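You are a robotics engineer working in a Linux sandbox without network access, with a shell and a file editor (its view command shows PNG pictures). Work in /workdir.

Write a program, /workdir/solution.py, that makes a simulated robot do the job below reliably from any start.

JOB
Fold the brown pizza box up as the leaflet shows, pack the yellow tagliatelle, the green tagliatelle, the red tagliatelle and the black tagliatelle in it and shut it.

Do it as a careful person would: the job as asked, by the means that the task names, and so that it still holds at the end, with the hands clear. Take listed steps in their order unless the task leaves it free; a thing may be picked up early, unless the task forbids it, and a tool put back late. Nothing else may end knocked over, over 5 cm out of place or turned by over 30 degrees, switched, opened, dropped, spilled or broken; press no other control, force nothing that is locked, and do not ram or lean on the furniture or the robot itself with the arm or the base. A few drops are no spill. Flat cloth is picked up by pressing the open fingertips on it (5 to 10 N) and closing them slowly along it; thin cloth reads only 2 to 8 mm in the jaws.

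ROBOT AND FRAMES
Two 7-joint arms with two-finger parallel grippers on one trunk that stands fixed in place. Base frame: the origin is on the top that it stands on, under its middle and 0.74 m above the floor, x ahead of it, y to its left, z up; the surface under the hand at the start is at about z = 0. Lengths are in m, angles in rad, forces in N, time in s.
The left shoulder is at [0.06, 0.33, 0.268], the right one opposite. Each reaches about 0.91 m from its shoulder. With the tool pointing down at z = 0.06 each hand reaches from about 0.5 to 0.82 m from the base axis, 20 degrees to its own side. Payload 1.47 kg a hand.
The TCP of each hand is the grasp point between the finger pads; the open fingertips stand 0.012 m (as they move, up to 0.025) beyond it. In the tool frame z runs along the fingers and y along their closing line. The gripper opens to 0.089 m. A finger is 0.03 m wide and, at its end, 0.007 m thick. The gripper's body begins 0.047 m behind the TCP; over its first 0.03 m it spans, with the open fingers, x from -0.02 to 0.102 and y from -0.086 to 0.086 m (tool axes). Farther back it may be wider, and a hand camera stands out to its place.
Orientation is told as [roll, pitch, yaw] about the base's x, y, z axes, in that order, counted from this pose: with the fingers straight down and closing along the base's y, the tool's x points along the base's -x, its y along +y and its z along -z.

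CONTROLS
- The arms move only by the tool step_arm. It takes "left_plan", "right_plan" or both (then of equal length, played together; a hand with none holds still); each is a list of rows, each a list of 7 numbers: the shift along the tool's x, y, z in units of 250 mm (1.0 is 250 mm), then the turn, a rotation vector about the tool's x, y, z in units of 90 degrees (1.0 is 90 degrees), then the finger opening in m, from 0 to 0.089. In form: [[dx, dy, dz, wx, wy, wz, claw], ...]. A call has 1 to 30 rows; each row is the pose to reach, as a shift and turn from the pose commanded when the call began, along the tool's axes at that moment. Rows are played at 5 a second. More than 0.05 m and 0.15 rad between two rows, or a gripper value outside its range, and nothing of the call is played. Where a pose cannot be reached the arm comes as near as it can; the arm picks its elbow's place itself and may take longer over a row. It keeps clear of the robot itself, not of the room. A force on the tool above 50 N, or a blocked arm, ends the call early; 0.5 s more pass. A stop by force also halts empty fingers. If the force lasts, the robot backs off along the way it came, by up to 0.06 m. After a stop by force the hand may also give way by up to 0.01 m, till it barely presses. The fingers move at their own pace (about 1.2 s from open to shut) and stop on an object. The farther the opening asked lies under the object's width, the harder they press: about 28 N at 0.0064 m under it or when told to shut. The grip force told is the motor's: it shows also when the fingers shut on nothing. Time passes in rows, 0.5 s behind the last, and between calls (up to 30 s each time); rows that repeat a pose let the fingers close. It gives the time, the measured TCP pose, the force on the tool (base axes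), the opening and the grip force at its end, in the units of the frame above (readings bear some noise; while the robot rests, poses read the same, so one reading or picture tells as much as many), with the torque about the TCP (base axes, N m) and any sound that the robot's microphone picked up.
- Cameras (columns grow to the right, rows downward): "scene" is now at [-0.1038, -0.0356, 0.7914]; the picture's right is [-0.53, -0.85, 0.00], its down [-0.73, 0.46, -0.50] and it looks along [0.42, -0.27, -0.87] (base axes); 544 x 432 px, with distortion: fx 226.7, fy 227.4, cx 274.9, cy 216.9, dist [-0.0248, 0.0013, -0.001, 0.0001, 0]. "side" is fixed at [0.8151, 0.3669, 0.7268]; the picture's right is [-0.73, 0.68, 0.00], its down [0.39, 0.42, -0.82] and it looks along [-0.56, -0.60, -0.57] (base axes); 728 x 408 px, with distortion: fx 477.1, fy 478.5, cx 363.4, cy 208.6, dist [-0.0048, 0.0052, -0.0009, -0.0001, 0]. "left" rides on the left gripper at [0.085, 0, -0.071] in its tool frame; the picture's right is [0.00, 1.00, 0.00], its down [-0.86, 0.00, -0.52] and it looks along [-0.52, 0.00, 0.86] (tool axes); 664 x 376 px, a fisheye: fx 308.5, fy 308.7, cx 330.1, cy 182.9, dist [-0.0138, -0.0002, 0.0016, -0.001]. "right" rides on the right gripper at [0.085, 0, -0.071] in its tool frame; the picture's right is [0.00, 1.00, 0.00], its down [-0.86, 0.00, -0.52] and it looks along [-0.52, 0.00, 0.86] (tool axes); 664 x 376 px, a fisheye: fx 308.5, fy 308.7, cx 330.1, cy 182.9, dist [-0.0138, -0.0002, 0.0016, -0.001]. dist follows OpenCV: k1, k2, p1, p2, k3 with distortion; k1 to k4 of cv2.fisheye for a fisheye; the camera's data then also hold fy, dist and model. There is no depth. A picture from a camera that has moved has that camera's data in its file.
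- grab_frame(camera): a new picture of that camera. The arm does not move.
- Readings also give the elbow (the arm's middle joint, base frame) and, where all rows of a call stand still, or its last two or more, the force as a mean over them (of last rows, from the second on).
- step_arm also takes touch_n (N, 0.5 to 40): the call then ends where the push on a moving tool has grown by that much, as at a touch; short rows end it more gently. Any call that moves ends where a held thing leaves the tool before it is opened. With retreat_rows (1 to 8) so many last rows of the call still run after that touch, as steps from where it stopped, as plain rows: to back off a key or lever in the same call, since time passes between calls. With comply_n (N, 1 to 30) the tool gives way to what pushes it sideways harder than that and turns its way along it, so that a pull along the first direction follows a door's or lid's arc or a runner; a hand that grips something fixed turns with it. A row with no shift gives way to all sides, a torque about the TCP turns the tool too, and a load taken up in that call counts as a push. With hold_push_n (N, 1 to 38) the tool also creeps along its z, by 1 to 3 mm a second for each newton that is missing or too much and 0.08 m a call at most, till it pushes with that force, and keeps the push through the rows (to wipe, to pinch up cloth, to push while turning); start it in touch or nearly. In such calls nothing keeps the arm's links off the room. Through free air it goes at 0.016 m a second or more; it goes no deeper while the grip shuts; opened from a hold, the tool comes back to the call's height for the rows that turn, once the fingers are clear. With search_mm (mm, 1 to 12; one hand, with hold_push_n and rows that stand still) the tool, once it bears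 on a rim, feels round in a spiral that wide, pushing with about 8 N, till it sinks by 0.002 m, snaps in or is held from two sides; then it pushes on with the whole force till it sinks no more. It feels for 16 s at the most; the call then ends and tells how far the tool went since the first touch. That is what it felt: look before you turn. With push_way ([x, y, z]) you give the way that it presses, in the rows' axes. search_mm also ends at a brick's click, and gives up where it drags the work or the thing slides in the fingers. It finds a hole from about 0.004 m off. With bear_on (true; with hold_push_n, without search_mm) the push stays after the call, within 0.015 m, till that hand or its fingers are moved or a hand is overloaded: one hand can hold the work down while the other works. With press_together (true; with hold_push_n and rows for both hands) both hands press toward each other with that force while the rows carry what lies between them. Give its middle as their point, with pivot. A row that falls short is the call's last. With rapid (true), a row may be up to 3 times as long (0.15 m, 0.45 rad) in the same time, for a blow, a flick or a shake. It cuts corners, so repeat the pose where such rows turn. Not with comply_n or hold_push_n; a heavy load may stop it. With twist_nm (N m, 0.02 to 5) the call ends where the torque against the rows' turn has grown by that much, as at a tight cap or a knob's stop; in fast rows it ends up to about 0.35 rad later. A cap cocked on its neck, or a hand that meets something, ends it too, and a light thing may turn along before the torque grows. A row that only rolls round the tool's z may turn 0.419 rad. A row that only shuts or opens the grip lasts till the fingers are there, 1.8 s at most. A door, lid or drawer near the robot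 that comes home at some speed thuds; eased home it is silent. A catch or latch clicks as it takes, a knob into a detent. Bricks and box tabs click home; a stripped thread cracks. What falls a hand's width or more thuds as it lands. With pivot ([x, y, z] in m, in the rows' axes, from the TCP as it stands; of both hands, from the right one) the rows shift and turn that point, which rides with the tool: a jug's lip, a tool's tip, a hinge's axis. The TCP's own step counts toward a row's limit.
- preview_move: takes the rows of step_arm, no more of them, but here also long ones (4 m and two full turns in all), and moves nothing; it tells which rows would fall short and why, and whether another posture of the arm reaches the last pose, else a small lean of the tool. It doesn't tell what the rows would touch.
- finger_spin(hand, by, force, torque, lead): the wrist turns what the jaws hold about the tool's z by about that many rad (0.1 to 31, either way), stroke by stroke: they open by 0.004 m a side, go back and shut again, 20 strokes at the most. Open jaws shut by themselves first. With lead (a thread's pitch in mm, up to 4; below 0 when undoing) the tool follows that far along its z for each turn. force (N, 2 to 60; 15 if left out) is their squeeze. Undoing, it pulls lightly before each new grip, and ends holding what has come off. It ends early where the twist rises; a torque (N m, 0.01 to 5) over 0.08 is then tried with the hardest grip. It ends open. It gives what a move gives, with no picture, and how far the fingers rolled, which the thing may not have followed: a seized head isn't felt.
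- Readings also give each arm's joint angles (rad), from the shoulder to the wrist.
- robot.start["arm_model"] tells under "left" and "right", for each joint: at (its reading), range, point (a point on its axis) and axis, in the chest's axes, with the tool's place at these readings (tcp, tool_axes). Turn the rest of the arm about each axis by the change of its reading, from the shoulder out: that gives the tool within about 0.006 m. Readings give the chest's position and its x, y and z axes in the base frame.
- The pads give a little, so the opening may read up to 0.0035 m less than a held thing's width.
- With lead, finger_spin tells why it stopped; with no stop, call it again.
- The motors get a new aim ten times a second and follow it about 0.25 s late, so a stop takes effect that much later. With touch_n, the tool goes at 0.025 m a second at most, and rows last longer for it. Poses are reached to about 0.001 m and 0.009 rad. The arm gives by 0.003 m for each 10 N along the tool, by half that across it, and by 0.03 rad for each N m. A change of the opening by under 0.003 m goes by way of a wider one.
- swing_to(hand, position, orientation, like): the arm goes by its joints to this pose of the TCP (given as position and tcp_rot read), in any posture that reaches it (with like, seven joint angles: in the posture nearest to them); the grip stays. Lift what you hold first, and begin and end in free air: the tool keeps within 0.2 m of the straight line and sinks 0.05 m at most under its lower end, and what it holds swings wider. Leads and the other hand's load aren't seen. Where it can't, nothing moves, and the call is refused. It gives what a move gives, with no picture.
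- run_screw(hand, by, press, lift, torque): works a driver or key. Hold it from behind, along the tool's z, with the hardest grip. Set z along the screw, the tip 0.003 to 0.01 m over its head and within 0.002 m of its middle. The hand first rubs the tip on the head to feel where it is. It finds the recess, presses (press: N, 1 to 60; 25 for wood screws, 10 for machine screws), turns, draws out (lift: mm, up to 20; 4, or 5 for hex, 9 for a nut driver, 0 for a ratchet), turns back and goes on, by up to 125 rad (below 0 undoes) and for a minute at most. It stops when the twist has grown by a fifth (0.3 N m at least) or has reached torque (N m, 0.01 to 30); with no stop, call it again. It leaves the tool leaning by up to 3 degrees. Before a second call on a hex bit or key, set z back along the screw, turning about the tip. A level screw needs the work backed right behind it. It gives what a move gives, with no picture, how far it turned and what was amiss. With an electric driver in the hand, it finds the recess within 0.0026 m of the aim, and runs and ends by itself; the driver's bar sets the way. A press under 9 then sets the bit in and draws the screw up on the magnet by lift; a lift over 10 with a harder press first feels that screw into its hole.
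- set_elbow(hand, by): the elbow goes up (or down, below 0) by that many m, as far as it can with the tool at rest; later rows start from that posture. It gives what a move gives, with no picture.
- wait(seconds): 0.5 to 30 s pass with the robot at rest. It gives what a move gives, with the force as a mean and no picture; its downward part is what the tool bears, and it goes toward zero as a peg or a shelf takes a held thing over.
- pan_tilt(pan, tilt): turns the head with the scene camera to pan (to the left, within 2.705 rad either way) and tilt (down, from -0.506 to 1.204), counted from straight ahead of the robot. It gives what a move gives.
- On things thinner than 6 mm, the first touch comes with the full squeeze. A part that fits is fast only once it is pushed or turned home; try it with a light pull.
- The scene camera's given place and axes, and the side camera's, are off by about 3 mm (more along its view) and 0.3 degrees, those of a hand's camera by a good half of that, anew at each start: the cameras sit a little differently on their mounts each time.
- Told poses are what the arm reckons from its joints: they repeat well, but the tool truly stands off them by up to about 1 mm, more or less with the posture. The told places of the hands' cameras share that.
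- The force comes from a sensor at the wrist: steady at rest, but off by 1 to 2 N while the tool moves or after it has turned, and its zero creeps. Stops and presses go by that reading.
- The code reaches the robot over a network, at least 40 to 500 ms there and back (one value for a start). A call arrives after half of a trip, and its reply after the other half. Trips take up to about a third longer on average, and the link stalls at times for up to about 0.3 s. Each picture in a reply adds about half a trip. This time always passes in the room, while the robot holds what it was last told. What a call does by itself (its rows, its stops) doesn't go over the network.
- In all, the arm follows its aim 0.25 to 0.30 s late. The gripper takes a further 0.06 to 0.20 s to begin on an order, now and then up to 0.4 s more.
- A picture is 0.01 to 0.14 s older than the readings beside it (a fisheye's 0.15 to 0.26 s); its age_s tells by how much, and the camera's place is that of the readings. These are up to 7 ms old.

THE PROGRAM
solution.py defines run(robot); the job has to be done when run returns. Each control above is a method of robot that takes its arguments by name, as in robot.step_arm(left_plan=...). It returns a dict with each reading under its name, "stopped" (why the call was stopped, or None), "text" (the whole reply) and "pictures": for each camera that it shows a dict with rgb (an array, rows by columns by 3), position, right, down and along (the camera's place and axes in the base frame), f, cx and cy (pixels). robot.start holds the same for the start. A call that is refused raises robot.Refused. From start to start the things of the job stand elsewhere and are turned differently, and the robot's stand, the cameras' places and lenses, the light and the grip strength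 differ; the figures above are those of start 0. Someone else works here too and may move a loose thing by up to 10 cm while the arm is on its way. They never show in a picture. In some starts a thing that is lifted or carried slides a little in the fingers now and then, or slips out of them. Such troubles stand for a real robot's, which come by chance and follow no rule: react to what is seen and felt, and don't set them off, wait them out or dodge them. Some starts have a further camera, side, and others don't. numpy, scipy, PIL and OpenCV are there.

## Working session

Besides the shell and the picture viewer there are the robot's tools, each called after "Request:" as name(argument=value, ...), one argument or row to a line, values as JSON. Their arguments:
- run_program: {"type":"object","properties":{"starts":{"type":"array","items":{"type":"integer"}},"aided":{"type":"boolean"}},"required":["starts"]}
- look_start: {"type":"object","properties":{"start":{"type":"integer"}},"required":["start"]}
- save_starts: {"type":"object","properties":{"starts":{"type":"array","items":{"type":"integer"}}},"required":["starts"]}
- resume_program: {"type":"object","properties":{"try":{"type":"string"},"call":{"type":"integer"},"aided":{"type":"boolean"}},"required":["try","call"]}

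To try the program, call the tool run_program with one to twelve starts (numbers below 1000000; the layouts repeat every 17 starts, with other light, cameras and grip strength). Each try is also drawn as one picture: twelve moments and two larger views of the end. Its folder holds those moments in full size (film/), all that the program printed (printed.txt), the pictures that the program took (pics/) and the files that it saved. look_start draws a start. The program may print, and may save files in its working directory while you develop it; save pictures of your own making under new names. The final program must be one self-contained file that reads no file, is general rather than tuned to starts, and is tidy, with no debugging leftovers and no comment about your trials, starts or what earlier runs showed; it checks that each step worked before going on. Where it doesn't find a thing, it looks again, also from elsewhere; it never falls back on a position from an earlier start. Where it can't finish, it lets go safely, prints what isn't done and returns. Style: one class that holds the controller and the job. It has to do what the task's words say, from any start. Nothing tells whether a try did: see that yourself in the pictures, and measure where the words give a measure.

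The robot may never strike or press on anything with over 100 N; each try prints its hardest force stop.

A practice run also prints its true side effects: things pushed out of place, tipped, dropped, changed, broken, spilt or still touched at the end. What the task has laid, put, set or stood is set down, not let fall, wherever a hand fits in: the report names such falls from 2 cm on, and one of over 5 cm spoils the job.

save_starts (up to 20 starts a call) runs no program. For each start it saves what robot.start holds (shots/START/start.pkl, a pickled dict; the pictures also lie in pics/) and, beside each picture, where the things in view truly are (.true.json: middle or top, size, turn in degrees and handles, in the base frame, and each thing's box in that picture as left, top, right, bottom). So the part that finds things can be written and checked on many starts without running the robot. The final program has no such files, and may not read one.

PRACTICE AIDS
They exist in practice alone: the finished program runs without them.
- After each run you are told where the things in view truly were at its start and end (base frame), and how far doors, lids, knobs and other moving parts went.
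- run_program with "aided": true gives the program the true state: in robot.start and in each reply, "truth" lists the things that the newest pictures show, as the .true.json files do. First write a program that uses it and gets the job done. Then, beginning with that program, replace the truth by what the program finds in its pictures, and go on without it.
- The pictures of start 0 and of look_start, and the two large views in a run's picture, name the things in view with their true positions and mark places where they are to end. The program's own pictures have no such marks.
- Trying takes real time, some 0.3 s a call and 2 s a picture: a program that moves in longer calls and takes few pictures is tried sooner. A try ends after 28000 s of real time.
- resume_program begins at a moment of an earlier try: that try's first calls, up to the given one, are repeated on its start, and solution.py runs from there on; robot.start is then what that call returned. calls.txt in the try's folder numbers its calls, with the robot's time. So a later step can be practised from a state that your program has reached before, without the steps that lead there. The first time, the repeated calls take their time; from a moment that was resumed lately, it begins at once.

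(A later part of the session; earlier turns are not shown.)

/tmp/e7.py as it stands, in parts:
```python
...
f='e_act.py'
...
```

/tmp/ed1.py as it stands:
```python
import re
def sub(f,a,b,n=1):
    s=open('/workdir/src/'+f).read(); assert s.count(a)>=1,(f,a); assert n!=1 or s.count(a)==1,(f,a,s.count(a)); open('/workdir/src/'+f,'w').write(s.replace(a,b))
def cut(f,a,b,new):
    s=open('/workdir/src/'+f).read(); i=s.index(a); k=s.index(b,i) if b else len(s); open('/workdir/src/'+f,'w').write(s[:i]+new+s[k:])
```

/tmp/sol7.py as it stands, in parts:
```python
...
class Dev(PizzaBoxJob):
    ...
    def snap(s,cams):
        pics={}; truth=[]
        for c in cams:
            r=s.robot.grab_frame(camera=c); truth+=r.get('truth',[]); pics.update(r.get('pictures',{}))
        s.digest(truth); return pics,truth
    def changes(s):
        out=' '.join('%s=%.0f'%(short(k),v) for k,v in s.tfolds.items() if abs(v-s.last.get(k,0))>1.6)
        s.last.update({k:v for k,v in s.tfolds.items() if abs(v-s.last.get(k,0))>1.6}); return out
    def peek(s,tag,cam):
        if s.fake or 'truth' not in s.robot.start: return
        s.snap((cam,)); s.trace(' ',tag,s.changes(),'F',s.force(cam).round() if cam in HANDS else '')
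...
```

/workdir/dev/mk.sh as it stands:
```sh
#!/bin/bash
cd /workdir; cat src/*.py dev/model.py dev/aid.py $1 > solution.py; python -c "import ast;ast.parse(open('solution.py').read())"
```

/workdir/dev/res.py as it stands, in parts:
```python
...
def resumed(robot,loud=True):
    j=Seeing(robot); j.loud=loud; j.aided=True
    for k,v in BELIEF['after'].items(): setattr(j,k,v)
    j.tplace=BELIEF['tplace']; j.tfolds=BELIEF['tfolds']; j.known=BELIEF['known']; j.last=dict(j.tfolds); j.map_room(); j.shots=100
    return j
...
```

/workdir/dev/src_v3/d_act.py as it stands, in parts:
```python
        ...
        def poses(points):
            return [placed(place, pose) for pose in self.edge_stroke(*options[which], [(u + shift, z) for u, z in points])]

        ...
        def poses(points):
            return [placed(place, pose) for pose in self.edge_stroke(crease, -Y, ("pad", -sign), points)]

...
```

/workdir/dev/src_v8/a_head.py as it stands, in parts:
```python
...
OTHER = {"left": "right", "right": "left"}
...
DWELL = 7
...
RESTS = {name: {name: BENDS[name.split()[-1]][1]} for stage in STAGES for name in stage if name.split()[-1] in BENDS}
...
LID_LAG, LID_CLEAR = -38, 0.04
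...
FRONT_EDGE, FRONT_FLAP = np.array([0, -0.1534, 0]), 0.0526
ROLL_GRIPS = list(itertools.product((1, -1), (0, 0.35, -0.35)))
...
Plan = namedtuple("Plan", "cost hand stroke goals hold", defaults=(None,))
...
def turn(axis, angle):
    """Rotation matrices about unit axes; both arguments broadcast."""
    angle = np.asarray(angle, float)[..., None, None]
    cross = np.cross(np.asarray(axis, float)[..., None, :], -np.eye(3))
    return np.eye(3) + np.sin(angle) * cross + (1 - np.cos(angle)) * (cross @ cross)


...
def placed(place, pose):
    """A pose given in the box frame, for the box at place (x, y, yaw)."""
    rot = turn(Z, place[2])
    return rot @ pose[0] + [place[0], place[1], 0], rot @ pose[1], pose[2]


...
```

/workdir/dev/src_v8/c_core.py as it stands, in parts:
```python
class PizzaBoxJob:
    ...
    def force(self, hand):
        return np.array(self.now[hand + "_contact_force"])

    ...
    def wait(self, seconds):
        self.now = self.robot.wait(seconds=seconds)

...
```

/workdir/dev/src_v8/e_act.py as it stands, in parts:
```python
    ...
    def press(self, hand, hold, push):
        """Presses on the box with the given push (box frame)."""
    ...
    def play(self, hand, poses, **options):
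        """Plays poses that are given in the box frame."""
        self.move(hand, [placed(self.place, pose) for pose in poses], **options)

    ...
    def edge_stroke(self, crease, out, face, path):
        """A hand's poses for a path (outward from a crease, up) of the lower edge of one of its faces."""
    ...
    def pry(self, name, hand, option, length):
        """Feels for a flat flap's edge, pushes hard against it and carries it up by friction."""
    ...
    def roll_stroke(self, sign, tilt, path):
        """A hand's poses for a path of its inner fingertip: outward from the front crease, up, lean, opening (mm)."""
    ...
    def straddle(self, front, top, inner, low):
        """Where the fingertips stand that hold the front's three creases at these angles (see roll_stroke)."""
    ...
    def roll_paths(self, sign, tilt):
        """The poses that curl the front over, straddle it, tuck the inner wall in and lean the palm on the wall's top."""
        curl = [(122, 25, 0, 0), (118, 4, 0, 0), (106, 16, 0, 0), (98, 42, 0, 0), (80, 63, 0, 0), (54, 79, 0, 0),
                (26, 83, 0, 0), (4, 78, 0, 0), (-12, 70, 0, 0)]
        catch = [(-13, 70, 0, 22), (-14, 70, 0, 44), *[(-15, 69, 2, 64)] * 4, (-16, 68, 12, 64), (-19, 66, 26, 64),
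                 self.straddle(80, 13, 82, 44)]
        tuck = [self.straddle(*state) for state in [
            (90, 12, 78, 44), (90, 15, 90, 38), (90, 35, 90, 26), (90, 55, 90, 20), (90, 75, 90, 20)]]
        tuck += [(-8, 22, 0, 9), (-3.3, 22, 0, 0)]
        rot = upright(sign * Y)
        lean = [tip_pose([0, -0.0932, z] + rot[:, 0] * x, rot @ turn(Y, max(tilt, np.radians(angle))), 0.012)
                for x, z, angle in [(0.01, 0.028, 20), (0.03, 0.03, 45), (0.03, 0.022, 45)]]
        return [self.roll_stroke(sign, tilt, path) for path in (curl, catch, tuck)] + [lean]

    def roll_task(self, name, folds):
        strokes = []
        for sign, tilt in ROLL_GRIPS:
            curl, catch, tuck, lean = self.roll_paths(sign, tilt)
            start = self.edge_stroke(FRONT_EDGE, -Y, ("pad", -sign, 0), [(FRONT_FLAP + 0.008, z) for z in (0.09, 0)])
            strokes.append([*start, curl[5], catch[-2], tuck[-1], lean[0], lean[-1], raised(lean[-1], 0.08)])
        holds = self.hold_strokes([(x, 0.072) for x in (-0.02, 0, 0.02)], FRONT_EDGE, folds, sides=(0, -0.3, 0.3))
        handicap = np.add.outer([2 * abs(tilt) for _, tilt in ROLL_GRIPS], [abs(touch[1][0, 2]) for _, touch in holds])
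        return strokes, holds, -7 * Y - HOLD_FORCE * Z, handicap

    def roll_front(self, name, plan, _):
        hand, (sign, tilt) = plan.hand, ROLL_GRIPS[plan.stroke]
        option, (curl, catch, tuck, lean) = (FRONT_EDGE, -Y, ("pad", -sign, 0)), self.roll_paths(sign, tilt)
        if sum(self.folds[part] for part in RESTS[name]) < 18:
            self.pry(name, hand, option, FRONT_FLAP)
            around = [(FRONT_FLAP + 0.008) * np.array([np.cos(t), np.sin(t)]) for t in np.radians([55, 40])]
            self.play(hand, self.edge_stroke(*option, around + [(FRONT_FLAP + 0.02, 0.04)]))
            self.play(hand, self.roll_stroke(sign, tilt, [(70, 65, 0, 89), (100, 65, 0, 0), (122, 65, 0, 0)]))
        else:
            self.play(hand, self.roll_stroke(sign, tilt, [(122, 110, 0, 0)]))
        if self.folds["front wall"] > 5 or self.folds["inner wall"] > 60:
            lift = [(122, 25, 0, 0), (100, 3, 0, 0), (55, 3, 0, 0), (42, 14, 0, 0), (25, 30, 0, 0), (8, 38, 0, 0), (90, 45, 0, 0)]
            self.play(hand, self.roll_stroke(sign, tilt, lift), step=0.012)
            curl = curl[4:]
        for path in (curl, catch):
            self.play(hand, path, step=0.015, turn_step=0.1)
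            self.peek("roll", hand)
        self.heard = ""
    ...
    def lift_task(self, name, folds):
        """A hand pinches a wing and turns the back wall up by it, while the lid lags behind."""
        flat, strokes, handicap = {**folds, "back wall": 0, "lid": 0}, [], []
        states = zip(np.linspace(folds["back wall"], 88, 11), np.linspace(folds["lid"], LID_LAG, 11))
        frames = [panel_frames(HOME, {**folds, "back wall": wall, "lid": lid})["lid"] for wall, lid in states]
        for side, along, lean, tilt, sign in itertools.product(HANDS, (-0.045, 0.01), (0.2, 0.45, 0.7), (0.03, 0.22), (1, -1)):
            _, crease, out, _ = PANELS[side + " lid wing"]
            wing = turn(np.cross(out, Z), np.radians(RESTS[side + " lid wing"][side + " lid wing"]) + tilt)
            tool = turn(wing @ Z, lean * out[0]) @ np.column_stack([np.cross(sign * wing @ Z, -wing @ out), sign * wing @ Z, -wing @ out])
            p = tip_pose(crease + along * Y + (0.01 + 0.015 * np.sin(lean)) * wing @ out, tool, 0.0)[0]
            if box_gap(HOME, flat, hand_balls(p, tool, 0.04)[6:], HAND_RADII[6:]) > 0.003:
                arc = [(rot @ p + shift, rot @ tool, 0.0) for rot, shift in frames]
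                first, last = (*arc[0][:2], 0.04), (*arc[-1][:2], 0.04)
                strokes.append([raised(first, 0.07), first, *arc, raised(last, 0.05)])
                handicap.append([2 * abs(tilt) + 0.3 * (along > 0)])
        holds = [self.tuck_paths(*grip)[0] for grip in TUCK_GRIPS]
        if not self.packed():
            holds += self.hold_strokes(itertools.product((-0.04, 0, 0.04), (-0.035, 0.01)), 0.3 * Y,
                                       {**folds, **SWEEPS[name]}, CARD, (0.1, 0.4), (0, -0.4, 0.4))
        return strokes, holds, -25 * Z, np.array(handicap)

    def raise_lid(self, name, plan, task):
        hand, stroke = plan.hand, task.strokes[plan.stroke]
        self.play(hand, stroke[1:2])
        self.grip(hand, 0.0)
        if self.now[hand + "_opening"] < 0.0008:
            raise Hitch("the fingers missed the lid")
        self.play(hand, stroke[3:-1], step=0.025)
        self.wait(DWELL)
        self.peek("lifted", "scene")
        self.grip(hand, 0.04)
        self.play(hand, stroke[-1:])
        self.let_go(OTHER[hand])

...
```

View /workdir/pics/m.png

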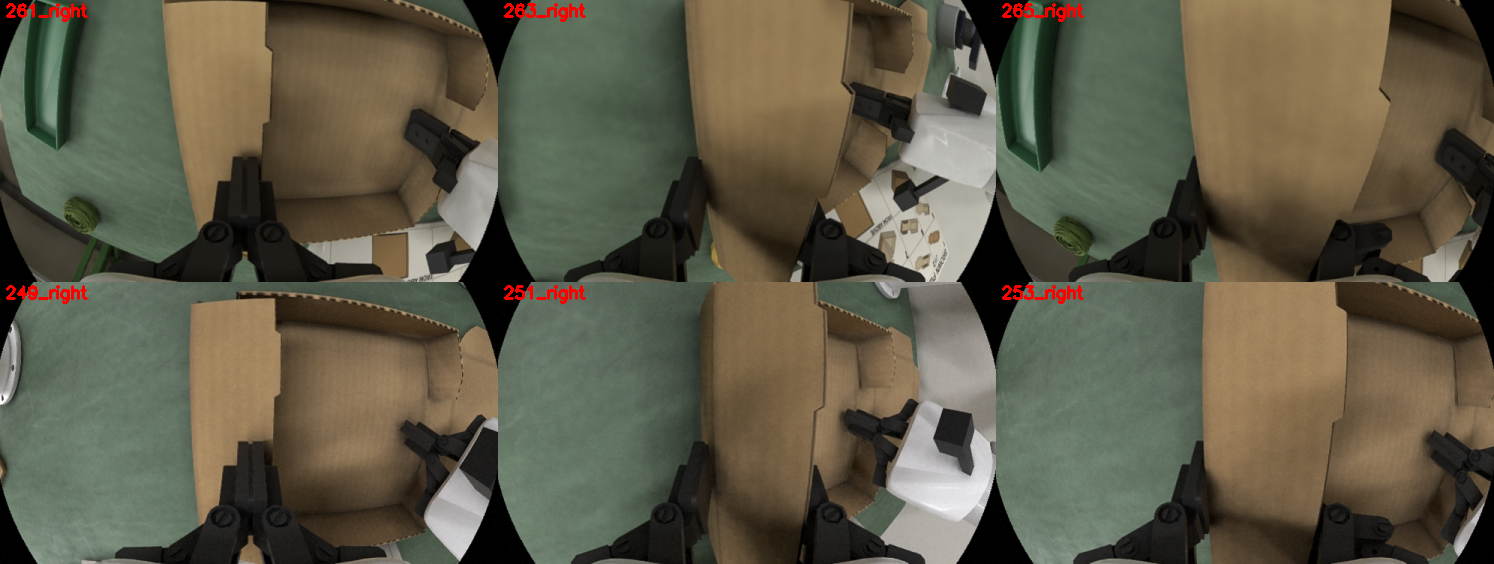

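```bash
cd /workdir; cat dev/res.py dev/x7.py; grep -E "before inner" runs/061_start96/trace.txt runs/061_start86/trace.txt; awk '$2>=276 && $2<=283' runs/061_start96/calls.txt; awk '$2>=298 && $2<=303' runs/061_start86/calls.txt
```

```text
"""python dev/res.py run look xfile: builds solution.py that resumes with the belief after that look."""
import sys,pickle,base64,zlib,subprocess,glob
d=pickle.load(open('/workdir/runs/%s/look%03d.pkl'%(sys.argv[1],int(sys.argv[2])),'rb'))
b=base64.b64encode(zlib.compress(pickle.dumps({k:d[k] for k in('after','tplace','tfolds','known')}))).decode()
open('/tmp/xr.py','w').write('''
import base64,zlib
BELIEF=pickle.loads(zlib.decompress(base64.b64decode(%r)))
def resumed(robot,loud=True):
    j=Seeing(robot); j.loud=loud; j.aided=True
    for k,v in BELIEF['after'].items(): setattr(j,k,v)
    j.tplace=BELIEF['tplace']; j.tfolds=BELIEF['tfolds']; j.known=BELIEF['known']; j.last=dict(j.tfolds); j.map_room(); j.shots=100
    return j
'''%b+open(sys.argv[3]).read())
subprocess.run(['/workdir/dev/mk.sh','/tmp/xr.py'])
print(d['tag'],d['now']['clock'],d['after']['place'],d['tplace'])
def run(robot):
    j=resumed(robot,False); j.look('resume'); j.tries['lid']=0
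    name,task,plans=j.make_room(['lid'],())
    try:
        while not j.do_step(name,task,plans): name,task,plans=j.make_room(['lid'],())
        print('took',j.took(name))
    except Hitch as h: print(h); j.retreat()
    j.snap(('scene',)); print({short(k):round(v) for k,v in j.tfolds.items()})
runs/061_start96/trace.txt:279  look 21 before inner wall    
runs/061_start86/trace.txt:300  look 23 before inner wall    
207 277.4 s swing_to
208 279.0 s step_arm
209 279.0 s grab_frame
210 279.1 s grab_frame
211 279.2 s grab_frame
212 280.4 s step_arm
213 281.4 s step_arm
214 282.2 s step_arm
215 283.0 s step_arm
216 298.4 s swing_to
217 300.4 s step_arm
218 300.5 s grab_frame
219 300.6 s grab_frame
220 300.7 s grab_frame
221 302.1 s step_arm
```

```bash
cd /workdir; cat > dev/x10.py <<'E'
def here_step(j,name,hand,stroke):
    task=j.task(name,j.folds); o=OTHER[hand]; p,R,_=j.pose(o)
    k=min(range(len(task.holds)),key=lambda k:np.linalg.norm(placed(j.place,task.holds[k][0])[0]-p)+np.abs(placed(j.place,task.holds[k][0])[1]-R).sum())
    j.press(o,task.holds[k],task.push); j.touched=set(RESTS[name]); j.bent|=j.touched; j.tries[name]+=1
    return Plan(0,hand,stroke,None,k),task
def stepwise(j,hand,pts,poses,**o):
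    for pt,pose in zip(pts,poses):
        j.play(hand,[pose],**o); j.snap((hand,)); f=turn(Z,-j.place[2])@j.force(hand)
        print(np.round(pt),'FW %.0f WT %.0f IW %.0f'%tuple(j.tfolds[k] for k in RESTS['inner wall']),'F',f.round(1))
def run(robot):
    j=resumed(robot,False); hand='right'; name='inner wall'; plan,task=here_step(j,name,hand,1); sign,tilt=ROLL_GRIPS[1]
    option=(FRONT_EDGE,-Y,("pad",-sign,0)); j.pry(name,hand,option,FRONT_FLAP)
    around = [(FRONT_FLAP + 0.008) * np.array([np.cos(t), np.sin(t)]) for t in np.radians([55, 40])]
    j.play(hand, j.edge_stroke(*option, around + [(FRONT_FLAP + 0.02, 0.04)]))
    j.play(hand, j.roll_stroke(sign, tilt, [(70, 65, 0, 89), (100, 65, 0, 0), (122, 65, 0, 0)]))
    curl = [(122, 25, 0, 0), (118, 4, 0, 0), (106, 16, 0, 0), (98, 42, 0, 0), (80, 63, 0, 0), (54, 79, 0, 0),
                (26, 83, 0, 0), (4, 78, 0, 0), (-4,74,0,0),(-12, 70, 0, 0),(-14, 70, 0, 44),(-15, 69, 2, 64), (-16, 68, 12, 64), (-19, 66, 26, 64),j.straddle(80, 13, 82, 44)]
    stepwise(j,hand,curl,j.roll_stroke(sign,tilt,curl),step=0.015,turn_step=0.1)
E
python dev/res.py 061_start96 21 dev/x10.py
```

```text
before inner wall 279.0 [ 0.25143222  0.07861058 -0.23154301] [ 0.25        0.081      -0.23085201]
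```

Request:
resume_program(
  try="061_start96",
  call=211,
  aided=true,
)

```text
start 96: the program ran to its end; ended at 309 s after 41 calls; force stops 0; side effects: tasting box is still touched; tasting box front is still touched; tasting box inner is still touched; picture: runs/062_start96/film.png
truly, at the start (base frame, m): brown pizza box middle [0.186, -0.144, 0.002], turned -5.0 degrees; yellow tagliatelle middle [0.438, -0.37, 0.014], turned 73.0 degrees; brown pizza box inside top [0.187, -0.142, 0.003], turned -5.0 degrees; green tagliatelle middle [0.507, -0.524, 0.014], turned 41.0 degrees; red tagliatelle middle [0.183, -0.459, 0.026], turned -167.0 degrees; black tagliatelle middle [0.217, -0.54, 0.026], turned -127.0 degrees; leaflet middle [0.467, -0.085, 0.133], turned -88.0 degrees; brown pizza box right back ear middle [0.315, -0.033, 0.002], turned to 0.0 degrees (shut 90.0, open 0.0); brown pizza box right side middle [0.304, -0.155, 0.002], turned to 0.0 degrees (shut 90.0, open 0.0); brown pizza box right lid wing middle [0.317, 0.09, 0.002], turned to 0.0 degrees (shut 90.0, open 0.0); brown pizza box back wall middle [0.198, -0.021, 0.002], turned to -0.0 degrees (shut 90.0, open 0.0); pasta board middle [0.154, -0.519, 0.006], turned -67.0 degrees; brown pizza box lid middle [0.209, 0.097, 0.002], turned to 0.0 degrees (shut 90.0, open 0.0); brown pizza box right front ear middle [0.292, -0.277, 0.002], turned to -0.0 degrees (shut 90.0, open 0.0); brown pizza box lid flap middle [0.219, 0.21, 0.002], turned to 0.0 degrees (shut 90.0, open 0.0)
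truly, at the end (base frame, m): brown pizza box middle [0.251, 0.08, 0.001], turned -14.0 degrees; yellow tagliatelle middle [0.438, -0.37, 0.014], turned 73.0 degrees; brown pizza box inside top [0.251, 0.082, 0.003], turned -14.0 degrees; green tagliatelle middle [0.507, -0.524, 0.014], turned 41.0 degrees; red tagliatelle middle [0.183, -0.459, 0.026], turned -167.0 degrees; black tagliatelle middle [0.217, -0.54, 0.026], turned -127.0 degrees; brown pizza box wall top middle [0.225, -0.025, 0.057], turned to 9.1 degrees (shut 90.0, open 0.0); brown pizza box inner wall middle [0.231, 0.0, 0.064], turned to 85.0 degrees (shut 90.0, open 0.0); brown pizza box front wall middle [0.227, -0.019, 0.028], turned to 77.4 degrees (shut 90.0, open 0.0); brown pizza box back wall middle [0.28, 0.2, 0.002], turned to 0.4 degrees (shut 90.0, open 0.0); brown pizza box right back ear middle [0.338, 0.159, 0.032], turned to 81.7 degrees (shut 90.0, open 0.0); brown pizza box right front ear middle [0.293, -0.027, 0.032], turned to 87.1 degrees (shut 90.0, open 0.0); brown pizza box left back ear middle [0.21, 0.189, 0.031], turned to 83.6 degrees (shut 90.0, open 0.0); brown pizza box left front ear middle [0.166, 0.004, 0.031], turned to 87.7 degrees (shut 90.0, open 0.0); brown pizza box right side middle [0.343, 0.058, 0.028], turned to 81.7 degrees (shut 90.0, open 0.0); brown pizza box left side middle [0.159, 0.102, 0.028], turned to 84.4 degrees (shut 90.0, open 0.0)
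truly, parts that move: brown pizza box right back ear turns from 90 (shut) to 0 (open) degrees: 0 at the start, -23 to 161.5 on the way, 81.7 at the end; brown pizza box right side turns from 90 (shut) to 0 (open) degrees: 0 at the start, 0 to 146.1 on the way, 81.7 at the end; brown pizza box right lid wing turns from 90 (shut) to 0 (open) degrees: 0 at the start, 0 to 0 on the way, 0 at the end; brown pizza box back wall turns from 90 (shut) to 0 (open) degrees: -0 at the start, -0 to 0.4 on the way, 0.4 at the end; brown pizza box lid turns from 90 (shut) to 0 (open) degrees: 0 at the start, -0.1 to 0 on the way, 0 at the end; brown pizza box right front ear turns from 90 (shut) to 0 (open) degrees: -0 at the start, -22.7 to 159.1 on the way, 87.1 at the end; brown pizza box lid flap turns from 90 (shut) to 0 (open) degrees: 0 at the start, 0 to 0 on the way, 0 at the end; brown pizza box inner wall turns from 90 (shut) to 0 (open) degrees: -0 at the start, -0 to 91.7 on the way, 85 at the end
[122  25   0   0] FW 1 WT -0 IW 16 F [0.2 0.  0. ]
[118   4   0   0] FW 0 WT -0 IW 15 F [ 0.2 -0.1  0.2]
[106  16   0   0] FW -0 WT 2 IW 24 F [  1.9 -11.9   4.5]
[98 42  0  0] FW 8 WT 9 IW 32 F [ 0.  -3.2  0.5]
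[80 63  0  0] FW 19 WT 13 IW 38 F [ 0.4 -2.8  0.4]
[54 79  0  0] FW 32 WT 15 IW 45 F [-0.1 -2.6  0.7]
[26 83  0  0] FW 44 WT 16 IW 58 F [ 0.  -2.3  2.2]
[ 4 78  0  0] FW 52 WT 16 IW 73 F [-0.2 -1.7  1.9]
[-4 74  0  0] FW 57 WT 16 IW 78 F [-1.1 -1.6  2.4]
[-12  70   0   0] FW 62 WT 16 IW 84 F [-0.8 -1.4  2.2]
[-14  70   0  44] FW 62 WT 14 IW 87 F [ 0.5 -1.6  1.5]
[-15  69   2  64] FW 61 WT 14 IW 88 F [ 0.2 -0.8  2.1]
[-16  68  12  64] FW 60 WT 13 IW 89 F [ 1.2 -1.   1.8]
[-19  66  26  64] FW 61 WT 13 IW 92 F [ 1.5 -1.1  1.7]
[-26.  65.  31.  41.] FW 77 WT 9 IW 85 F [ 0.4 -2.3  2. ]
```

```bash
cd /workdir; cat > /tmp/e.py <<'E'
exec(open('/tmp/ed1.py').read())
f='e_act.py'
cut(f,'''        curl = [(122, 25, 0, 0)''','''        tuck = [self.straddle''','''        curl = [(122, 25, 0, 0), (118, 4, 0, 0), (108, 14, 0, 0), (98, 38, 0, 0), (80, 57, 0, 0), (56, 71, 0, 0),
                (30, 77, 0, 0), (10, 74, 0, 0), (-3.5, 67, 0, 0)]
        catch = [(-4, 67, 0, 22), (-5, 66.5, 0, 44), *[(-6, 66, 2, 64)] * 4, (-7, 65, 12, 64), (-9, 63, 26, 64),
                 self.straddle(70, 13, 88, 46), self.straddle(80, 13, 82, 44)]
''')
sub(f,'''[(FRONT_FLAP + 0.008, z) for z in (0.09, 0)])
            strokes.append([*start, curl[5], catch[-2],''','''[(FRONT_FLAP + 0.008, z) for z in (hover, 0)])
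            strokes.append([*start, curl[5], catch[-2],''')
sub(f,'''    def roll_task(self, name, folds):
        strokes = []
''','''    def roll_task(self, name, folds):
        strokes, hover = [], 0.14 if self.tries[name] else 0.09
''')
sub(f,'''[(122, 110, 0, 0)]''','''[(122, 125, 0, 0)]''')
# the lift ends by straightening the lid
sub(f,'''        """A hand pinches a wing and turns the back wall up by it, while the lid lags behind."""''','''        """A hand pinches a wing and turns the back wall up by it while the lid lags behind, then straightens the lid."""''')
sub(f,'''        states = zip(np.linspace(folds["back wall"], 88, 11), np.linspace(folds["lid"], LID_LAG, 11))
''','''        states = [*np.linspace((folds["back wall"], folds["lid"]), (88, LID_LAG), 11), (70, -20), (52, -1), (36, 16)]
''')
sub(f,'''        self.play(hand, stroke[3:-1], step=0.025)
        self.wait(DWELL)
        self.peek("lifted", "scene")
''','''        self.play(hand, stroke[3:-4], step=0.025)
        self.wait(DWELL)
        self.peek("lifted", "scene")
        self.play(hand, stroke[-4:-1], step=0.015)
        self.peek("straight", "scene")
''')
E
python /tmp/e.py; python - <<'E'
s=open('/workdir/dev/x10.py').read(); s=s[:s.index('def run(')]+'''def run(robot):
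    j=resumed(robot,False); name='inner wall'; plan,task=here_step(j,name,'right',1)
    j.peek=lambda tag,cam:(j.snap((cam,)),print(tag,j.changes(),j.force(cam).round()))
    play=j.play
    def slow(hand,poses,**o):
        if o.get('turn_step')==0.1 and o['step']==0.015:
            for a,b in ((0,4),(4,7),(7,8),(8,9),(9,10)):
                if poses[a:b]: play(hand,poses[a:b],**o); j.peek(str(b),hand)
        else: play(hand,poses,**o)
    j.play=slow; j.roll_front(name,plan,task)
'''
open('/workdir/dev/x11.py','w').write(s)
E
python dev/res.py 061_start96 21 dev/x11.py
```

```text
before inner wall 279.0 [ 0.25143222  0.07861058 -0.23154301] [ 0.25        0.081      -0.23085201]
```

Request:
resume_program(
  try="061_start96",
  call=211,
  aided=true,
)

```text
start 96: the program ran to its end; ended at 372 s after 93 calls; force stops 0; side effects: none; picture: runs/063_start96/film.png
truly, at the start (base frame, m): brown pizza box middle [0.186, -0.144, 0.002], turned -5.0 degrees; yellow tagliatelle middle [0.438, -0.37, 0.014], turned 73.0 degrees; brown pizza box inside top [0.187, -0.142, 0.003], turned -5.0 degrees; green tagliatelle middle [0.507, -0.524, 0.014], turned 41.0 degrees; red tagliatelle middle [0.183, -0.459, 0.026], turned -167.0 degrees; black tagliatelle middle [0.217, -0.54, 0.026], turned -127.0 degrees; leaflet middle [0.467, -0.085, 0.133], turned -88.0 degrees; brown pizza box right back ear middle [0.315, -0.033, 0.002], turned to 0.0 degrees (shut 90.0, open 0.0); brown pizza box right side middle [0.304, -0.155, 0.002], turned to 0.0 degrees (shut 90.0, open 0.0); brown pizza box right lid wing middle [0.317, 0.09, 0.002], turned to 0.0 degrees (shut 90.0, open 0.0); brown pizza box back wall middle [0.198, -0.021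, 0.002], turned to -0.0 degrees (shut 90.0, open 0.0); pasta board middle [0.154, -0.519, 0.006], turned -67.0 degrees; brown pizza box lid middle [0.209, 0.097, 0.002], turned to 0.0 degrees (shut 90.0, open 0.0); brown pizza box right front ear middle [0.292, -0.277, 0.002], turned to -0.0 degrees (shut 90.0, open 0.0); brown pizza box lid flap middle [0.219, 0.21, 0.002], turned to 0.0 degrees (shut 90.0, open 0.0)
truly, at the end (base frame, m): brown pizza box middle [0.25, 0.079, 0.002], turned -15.0 degrees; yellow tagliatelle middle [0.438, -0.37, 0.014], turned 73.0 degrees; brown pizza box inside top [0.25, 0.08, 0.003], turned -15.0 degrees; green tagliatelle middle [0.507, -0.524, 0.014], turned 41.0 degrees; red tagliatelle middle [0.183, -0.459, 0.026], turned -167.0 degrees; black tagliatelle middle [0.217, -0.54, 0.026], turned -127.0 degrees; brown pizza box inner wall middle [0.211, -0.066, 0.036], turned to 93.1 degrees (shut 90.0, open 0.0); brown pizza box left front ear middle [0.162, 0.001, 0.03], turned to 82.5 degrees (shut 90.0, open 0.0); brown pizza box right back ear middle [0.338, 0.156, 0.031], turned to 81.6 degrees (shut 90.0, open 0.0); brown pizza box front wall middle [0.218, -0.04, 0.005], turned to 8.4 degrees (shut 90.0, open 0.0); brown pizza box right front ear middle [0.288, -0.032, 0.031], turned to 80.9 degrees (shut 90.0, open 0.0); brown pizza box wall top middle [0.211, -0.069, 0.01], turned to 1.3 degrees (shut 90.0, open 0.0); brown pizza box left back ear middle [0.212, 0.189, 0.03], turned to 83.6 degrees (shut 90.0, open 0.0); brown pizza box back wall middle [0.281, 0.198, 0.002], turned to 0.0 degrees (shut 90.0, open 0.0); brown pizza box right side middle [0.341, 0.055, 0.028], turned to 84.1 degrees (shut 90.0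, open 0.0); brown pizza box left side middle [0.159, 0.103, 0.028], turned to 85.5 degrees (shut 90.0, open 0.0)
truly, parts that move: brown pizza box right back ear turns from 90 (shut) to 0 (open) degrees: 0 at the start, 0 to 81.7 on the way, 81.6 at the end; brown pizza box right side turns from 90 (shut) to 0 (open) degrees: 0 at the start, 0 to 85.9 on the way, 84.1 at the end; brown pizza box right lid wing turns from 90 (shut) to 0 (open) degrees: 0 at the start, 0 to 0 on the way, 0 at the end; brown pizza box back wall turns from 90 (shut) to 0 (open) degrees: -0 at the start, -0 to 0.5 on the way, 0 at the end; brown pizza box lid turns from 90 (shut) to 0 (open) degrees: 0 at the start, 0 to 0 on the way, 0 at the end; brown pizza box right front ear turns from 90 (shut) to 0 (open) degrees: -0 at the start, -0 to 89.7 on the way, 80.9 at the end; brown pizza box lid flap turns from 90 (shut) to 0 (open) degrees: 0 at the start, 0 to 0 on the way, 0 at the end; brown pizza box inner wall turns from 90 (shut) to 0 (open) degrees: 0 at the start, 0 to 155 on the way, 93.1 at the end
4 FW=4 WT=9 IW=35 [-1. -4.  1.]
7 FW=36 WT=15 IW=70 [-2. -2.  1.]
8 FW=46 IW=81 LS=86 [-0. -2.  2.]
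9 FW=53 IW=92 RS=84 RFE=83 LFE=84 [ 0. -2.  2.]
roll  [ 0. -2.  2.]
4 FW=49 WT=11 IW=99 [-1. -1.  2.]
7 FW=23 WT=3 IW=64 RFE=81 LFE=83 [ 0. -1.  0.]
8 FW=15 WT=7 IW=91 [ 0. -3.  3.]
9 FW=31 WT=9 IW=123 RFE=90 LFE=90 [ 1. -3.  3.]
10 IW=128 [-0. -2.  2.]
roll  [-0. -2.  2.]
roll FW=20 WT=6 IW=143 RFE=86 LFE=86 [-0. -0.  1.]
NO CLICK FW=3 WT=13 IW=155 RFE=83 [-1.  1. 44.]
NO CLICK FW=0 LFE=83 [-0. -0. 43.]
NO CLICK  [-1.  1. 44.]
```

```bash
cd /workdir; ls; ls dev src; wc -l src/*.py dev/*.py; cat dev/mk.sh; cat dev/x0.py
```

```text
comp.txt
dev
pics
runs
shots
solution.py
src
start0
dev:
aid.py
at.py
d_act_old.py
d_act_v2.py
data.py
dry.sh
e1.py
e2.py
e3.py
e4.py
e5.py
e6.py
e7.py
fake.py
fitc.py
kin.py
last.sh
ld.py
lib0.py
mk.sh
model.py
mont.py
ov.py
res.py
src_v3
src_v4
src_v5
src_v6
src_v7
src_v8
st.py
t1.py
t2.py
t3.py
t4.py
t5.py
t6.py
t7.py
tr.sh
vis.py
vt.py
x0.py
x1.py
x10.py
x11.py
x2.py
x3.py
x4.py
x5.py
x6.py
x7.py
x8.py
x9.py

src:
a_head.py
b_kin.py
b_see.py
c_core.py
d_place.py
e_act.py
f_see.py
g_run.py
   313 src/a_head.py
    80 src/b_kin.py
   198 src/b_see.py
   402 src/c_core.py
   236 src/d_place.py
   520 src/e_act.py
   222 src/f_see.py
    68 src/g_run.py
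   104 dev/aid.py
     8 dev/at.py
   171 dev/d_act_old.py
   289 dev/d_act_v2.py
    11 dev/data.py
    15 dev/e1.py
    23 dev/e2.py
    31 dev/e3.py
    25 dev/e4.py
    19 dev/e5.py
    35 dev/e6.py
     8 dev/e7.py
    27 dev/fake.py
    17 dev/fitc.py
    64 dev/kin.py
    38 dev/ld.py
    79 dev/lib0.py
     1 dev/model.py
    14 dev/mont.py
    20 dev/ov.py
    15 dev/res.py
    27 dev/st.py
    18 dev/t1.py
    42 dev/t2.py
    16 dev/t3.py
    14 dev/t4.py
    13 dev/t5.py
    15 dev/t6.py
    21 dev/t7.py
    34 dev/vis.py
    45 dev/vt.py
     3 dev/x0.py
     7 dev/x1.py
    18 dev/x10.py
    19 dev/x11.py
    12 dev/x2.py
    28 dev/x3.py
     5 dev/x4.py
    28 dev/x5.py
     8 dev/x6.py
     8 dev/x7.py
    11 dev/x8.py
    15 dev/x9.py
  3460 total
#!/bin/bash
cd /workdir; cat src/*.py dev/model.py dev/aid.py $1 > solution.py; python -c "import ast;ast.parse(open('solution.py').read())"
def run(robot):
    j=(Aided if type(robot).__name__=='Fake' else Seeing)(robot); j.run(); print('real',round(time.time()-j.t0),'sim',round(j.now['clock']))
    if getattr(j,'errs',None): print('rms',np.sqrt((np.array(j.errs)**2).mean(0)))
```

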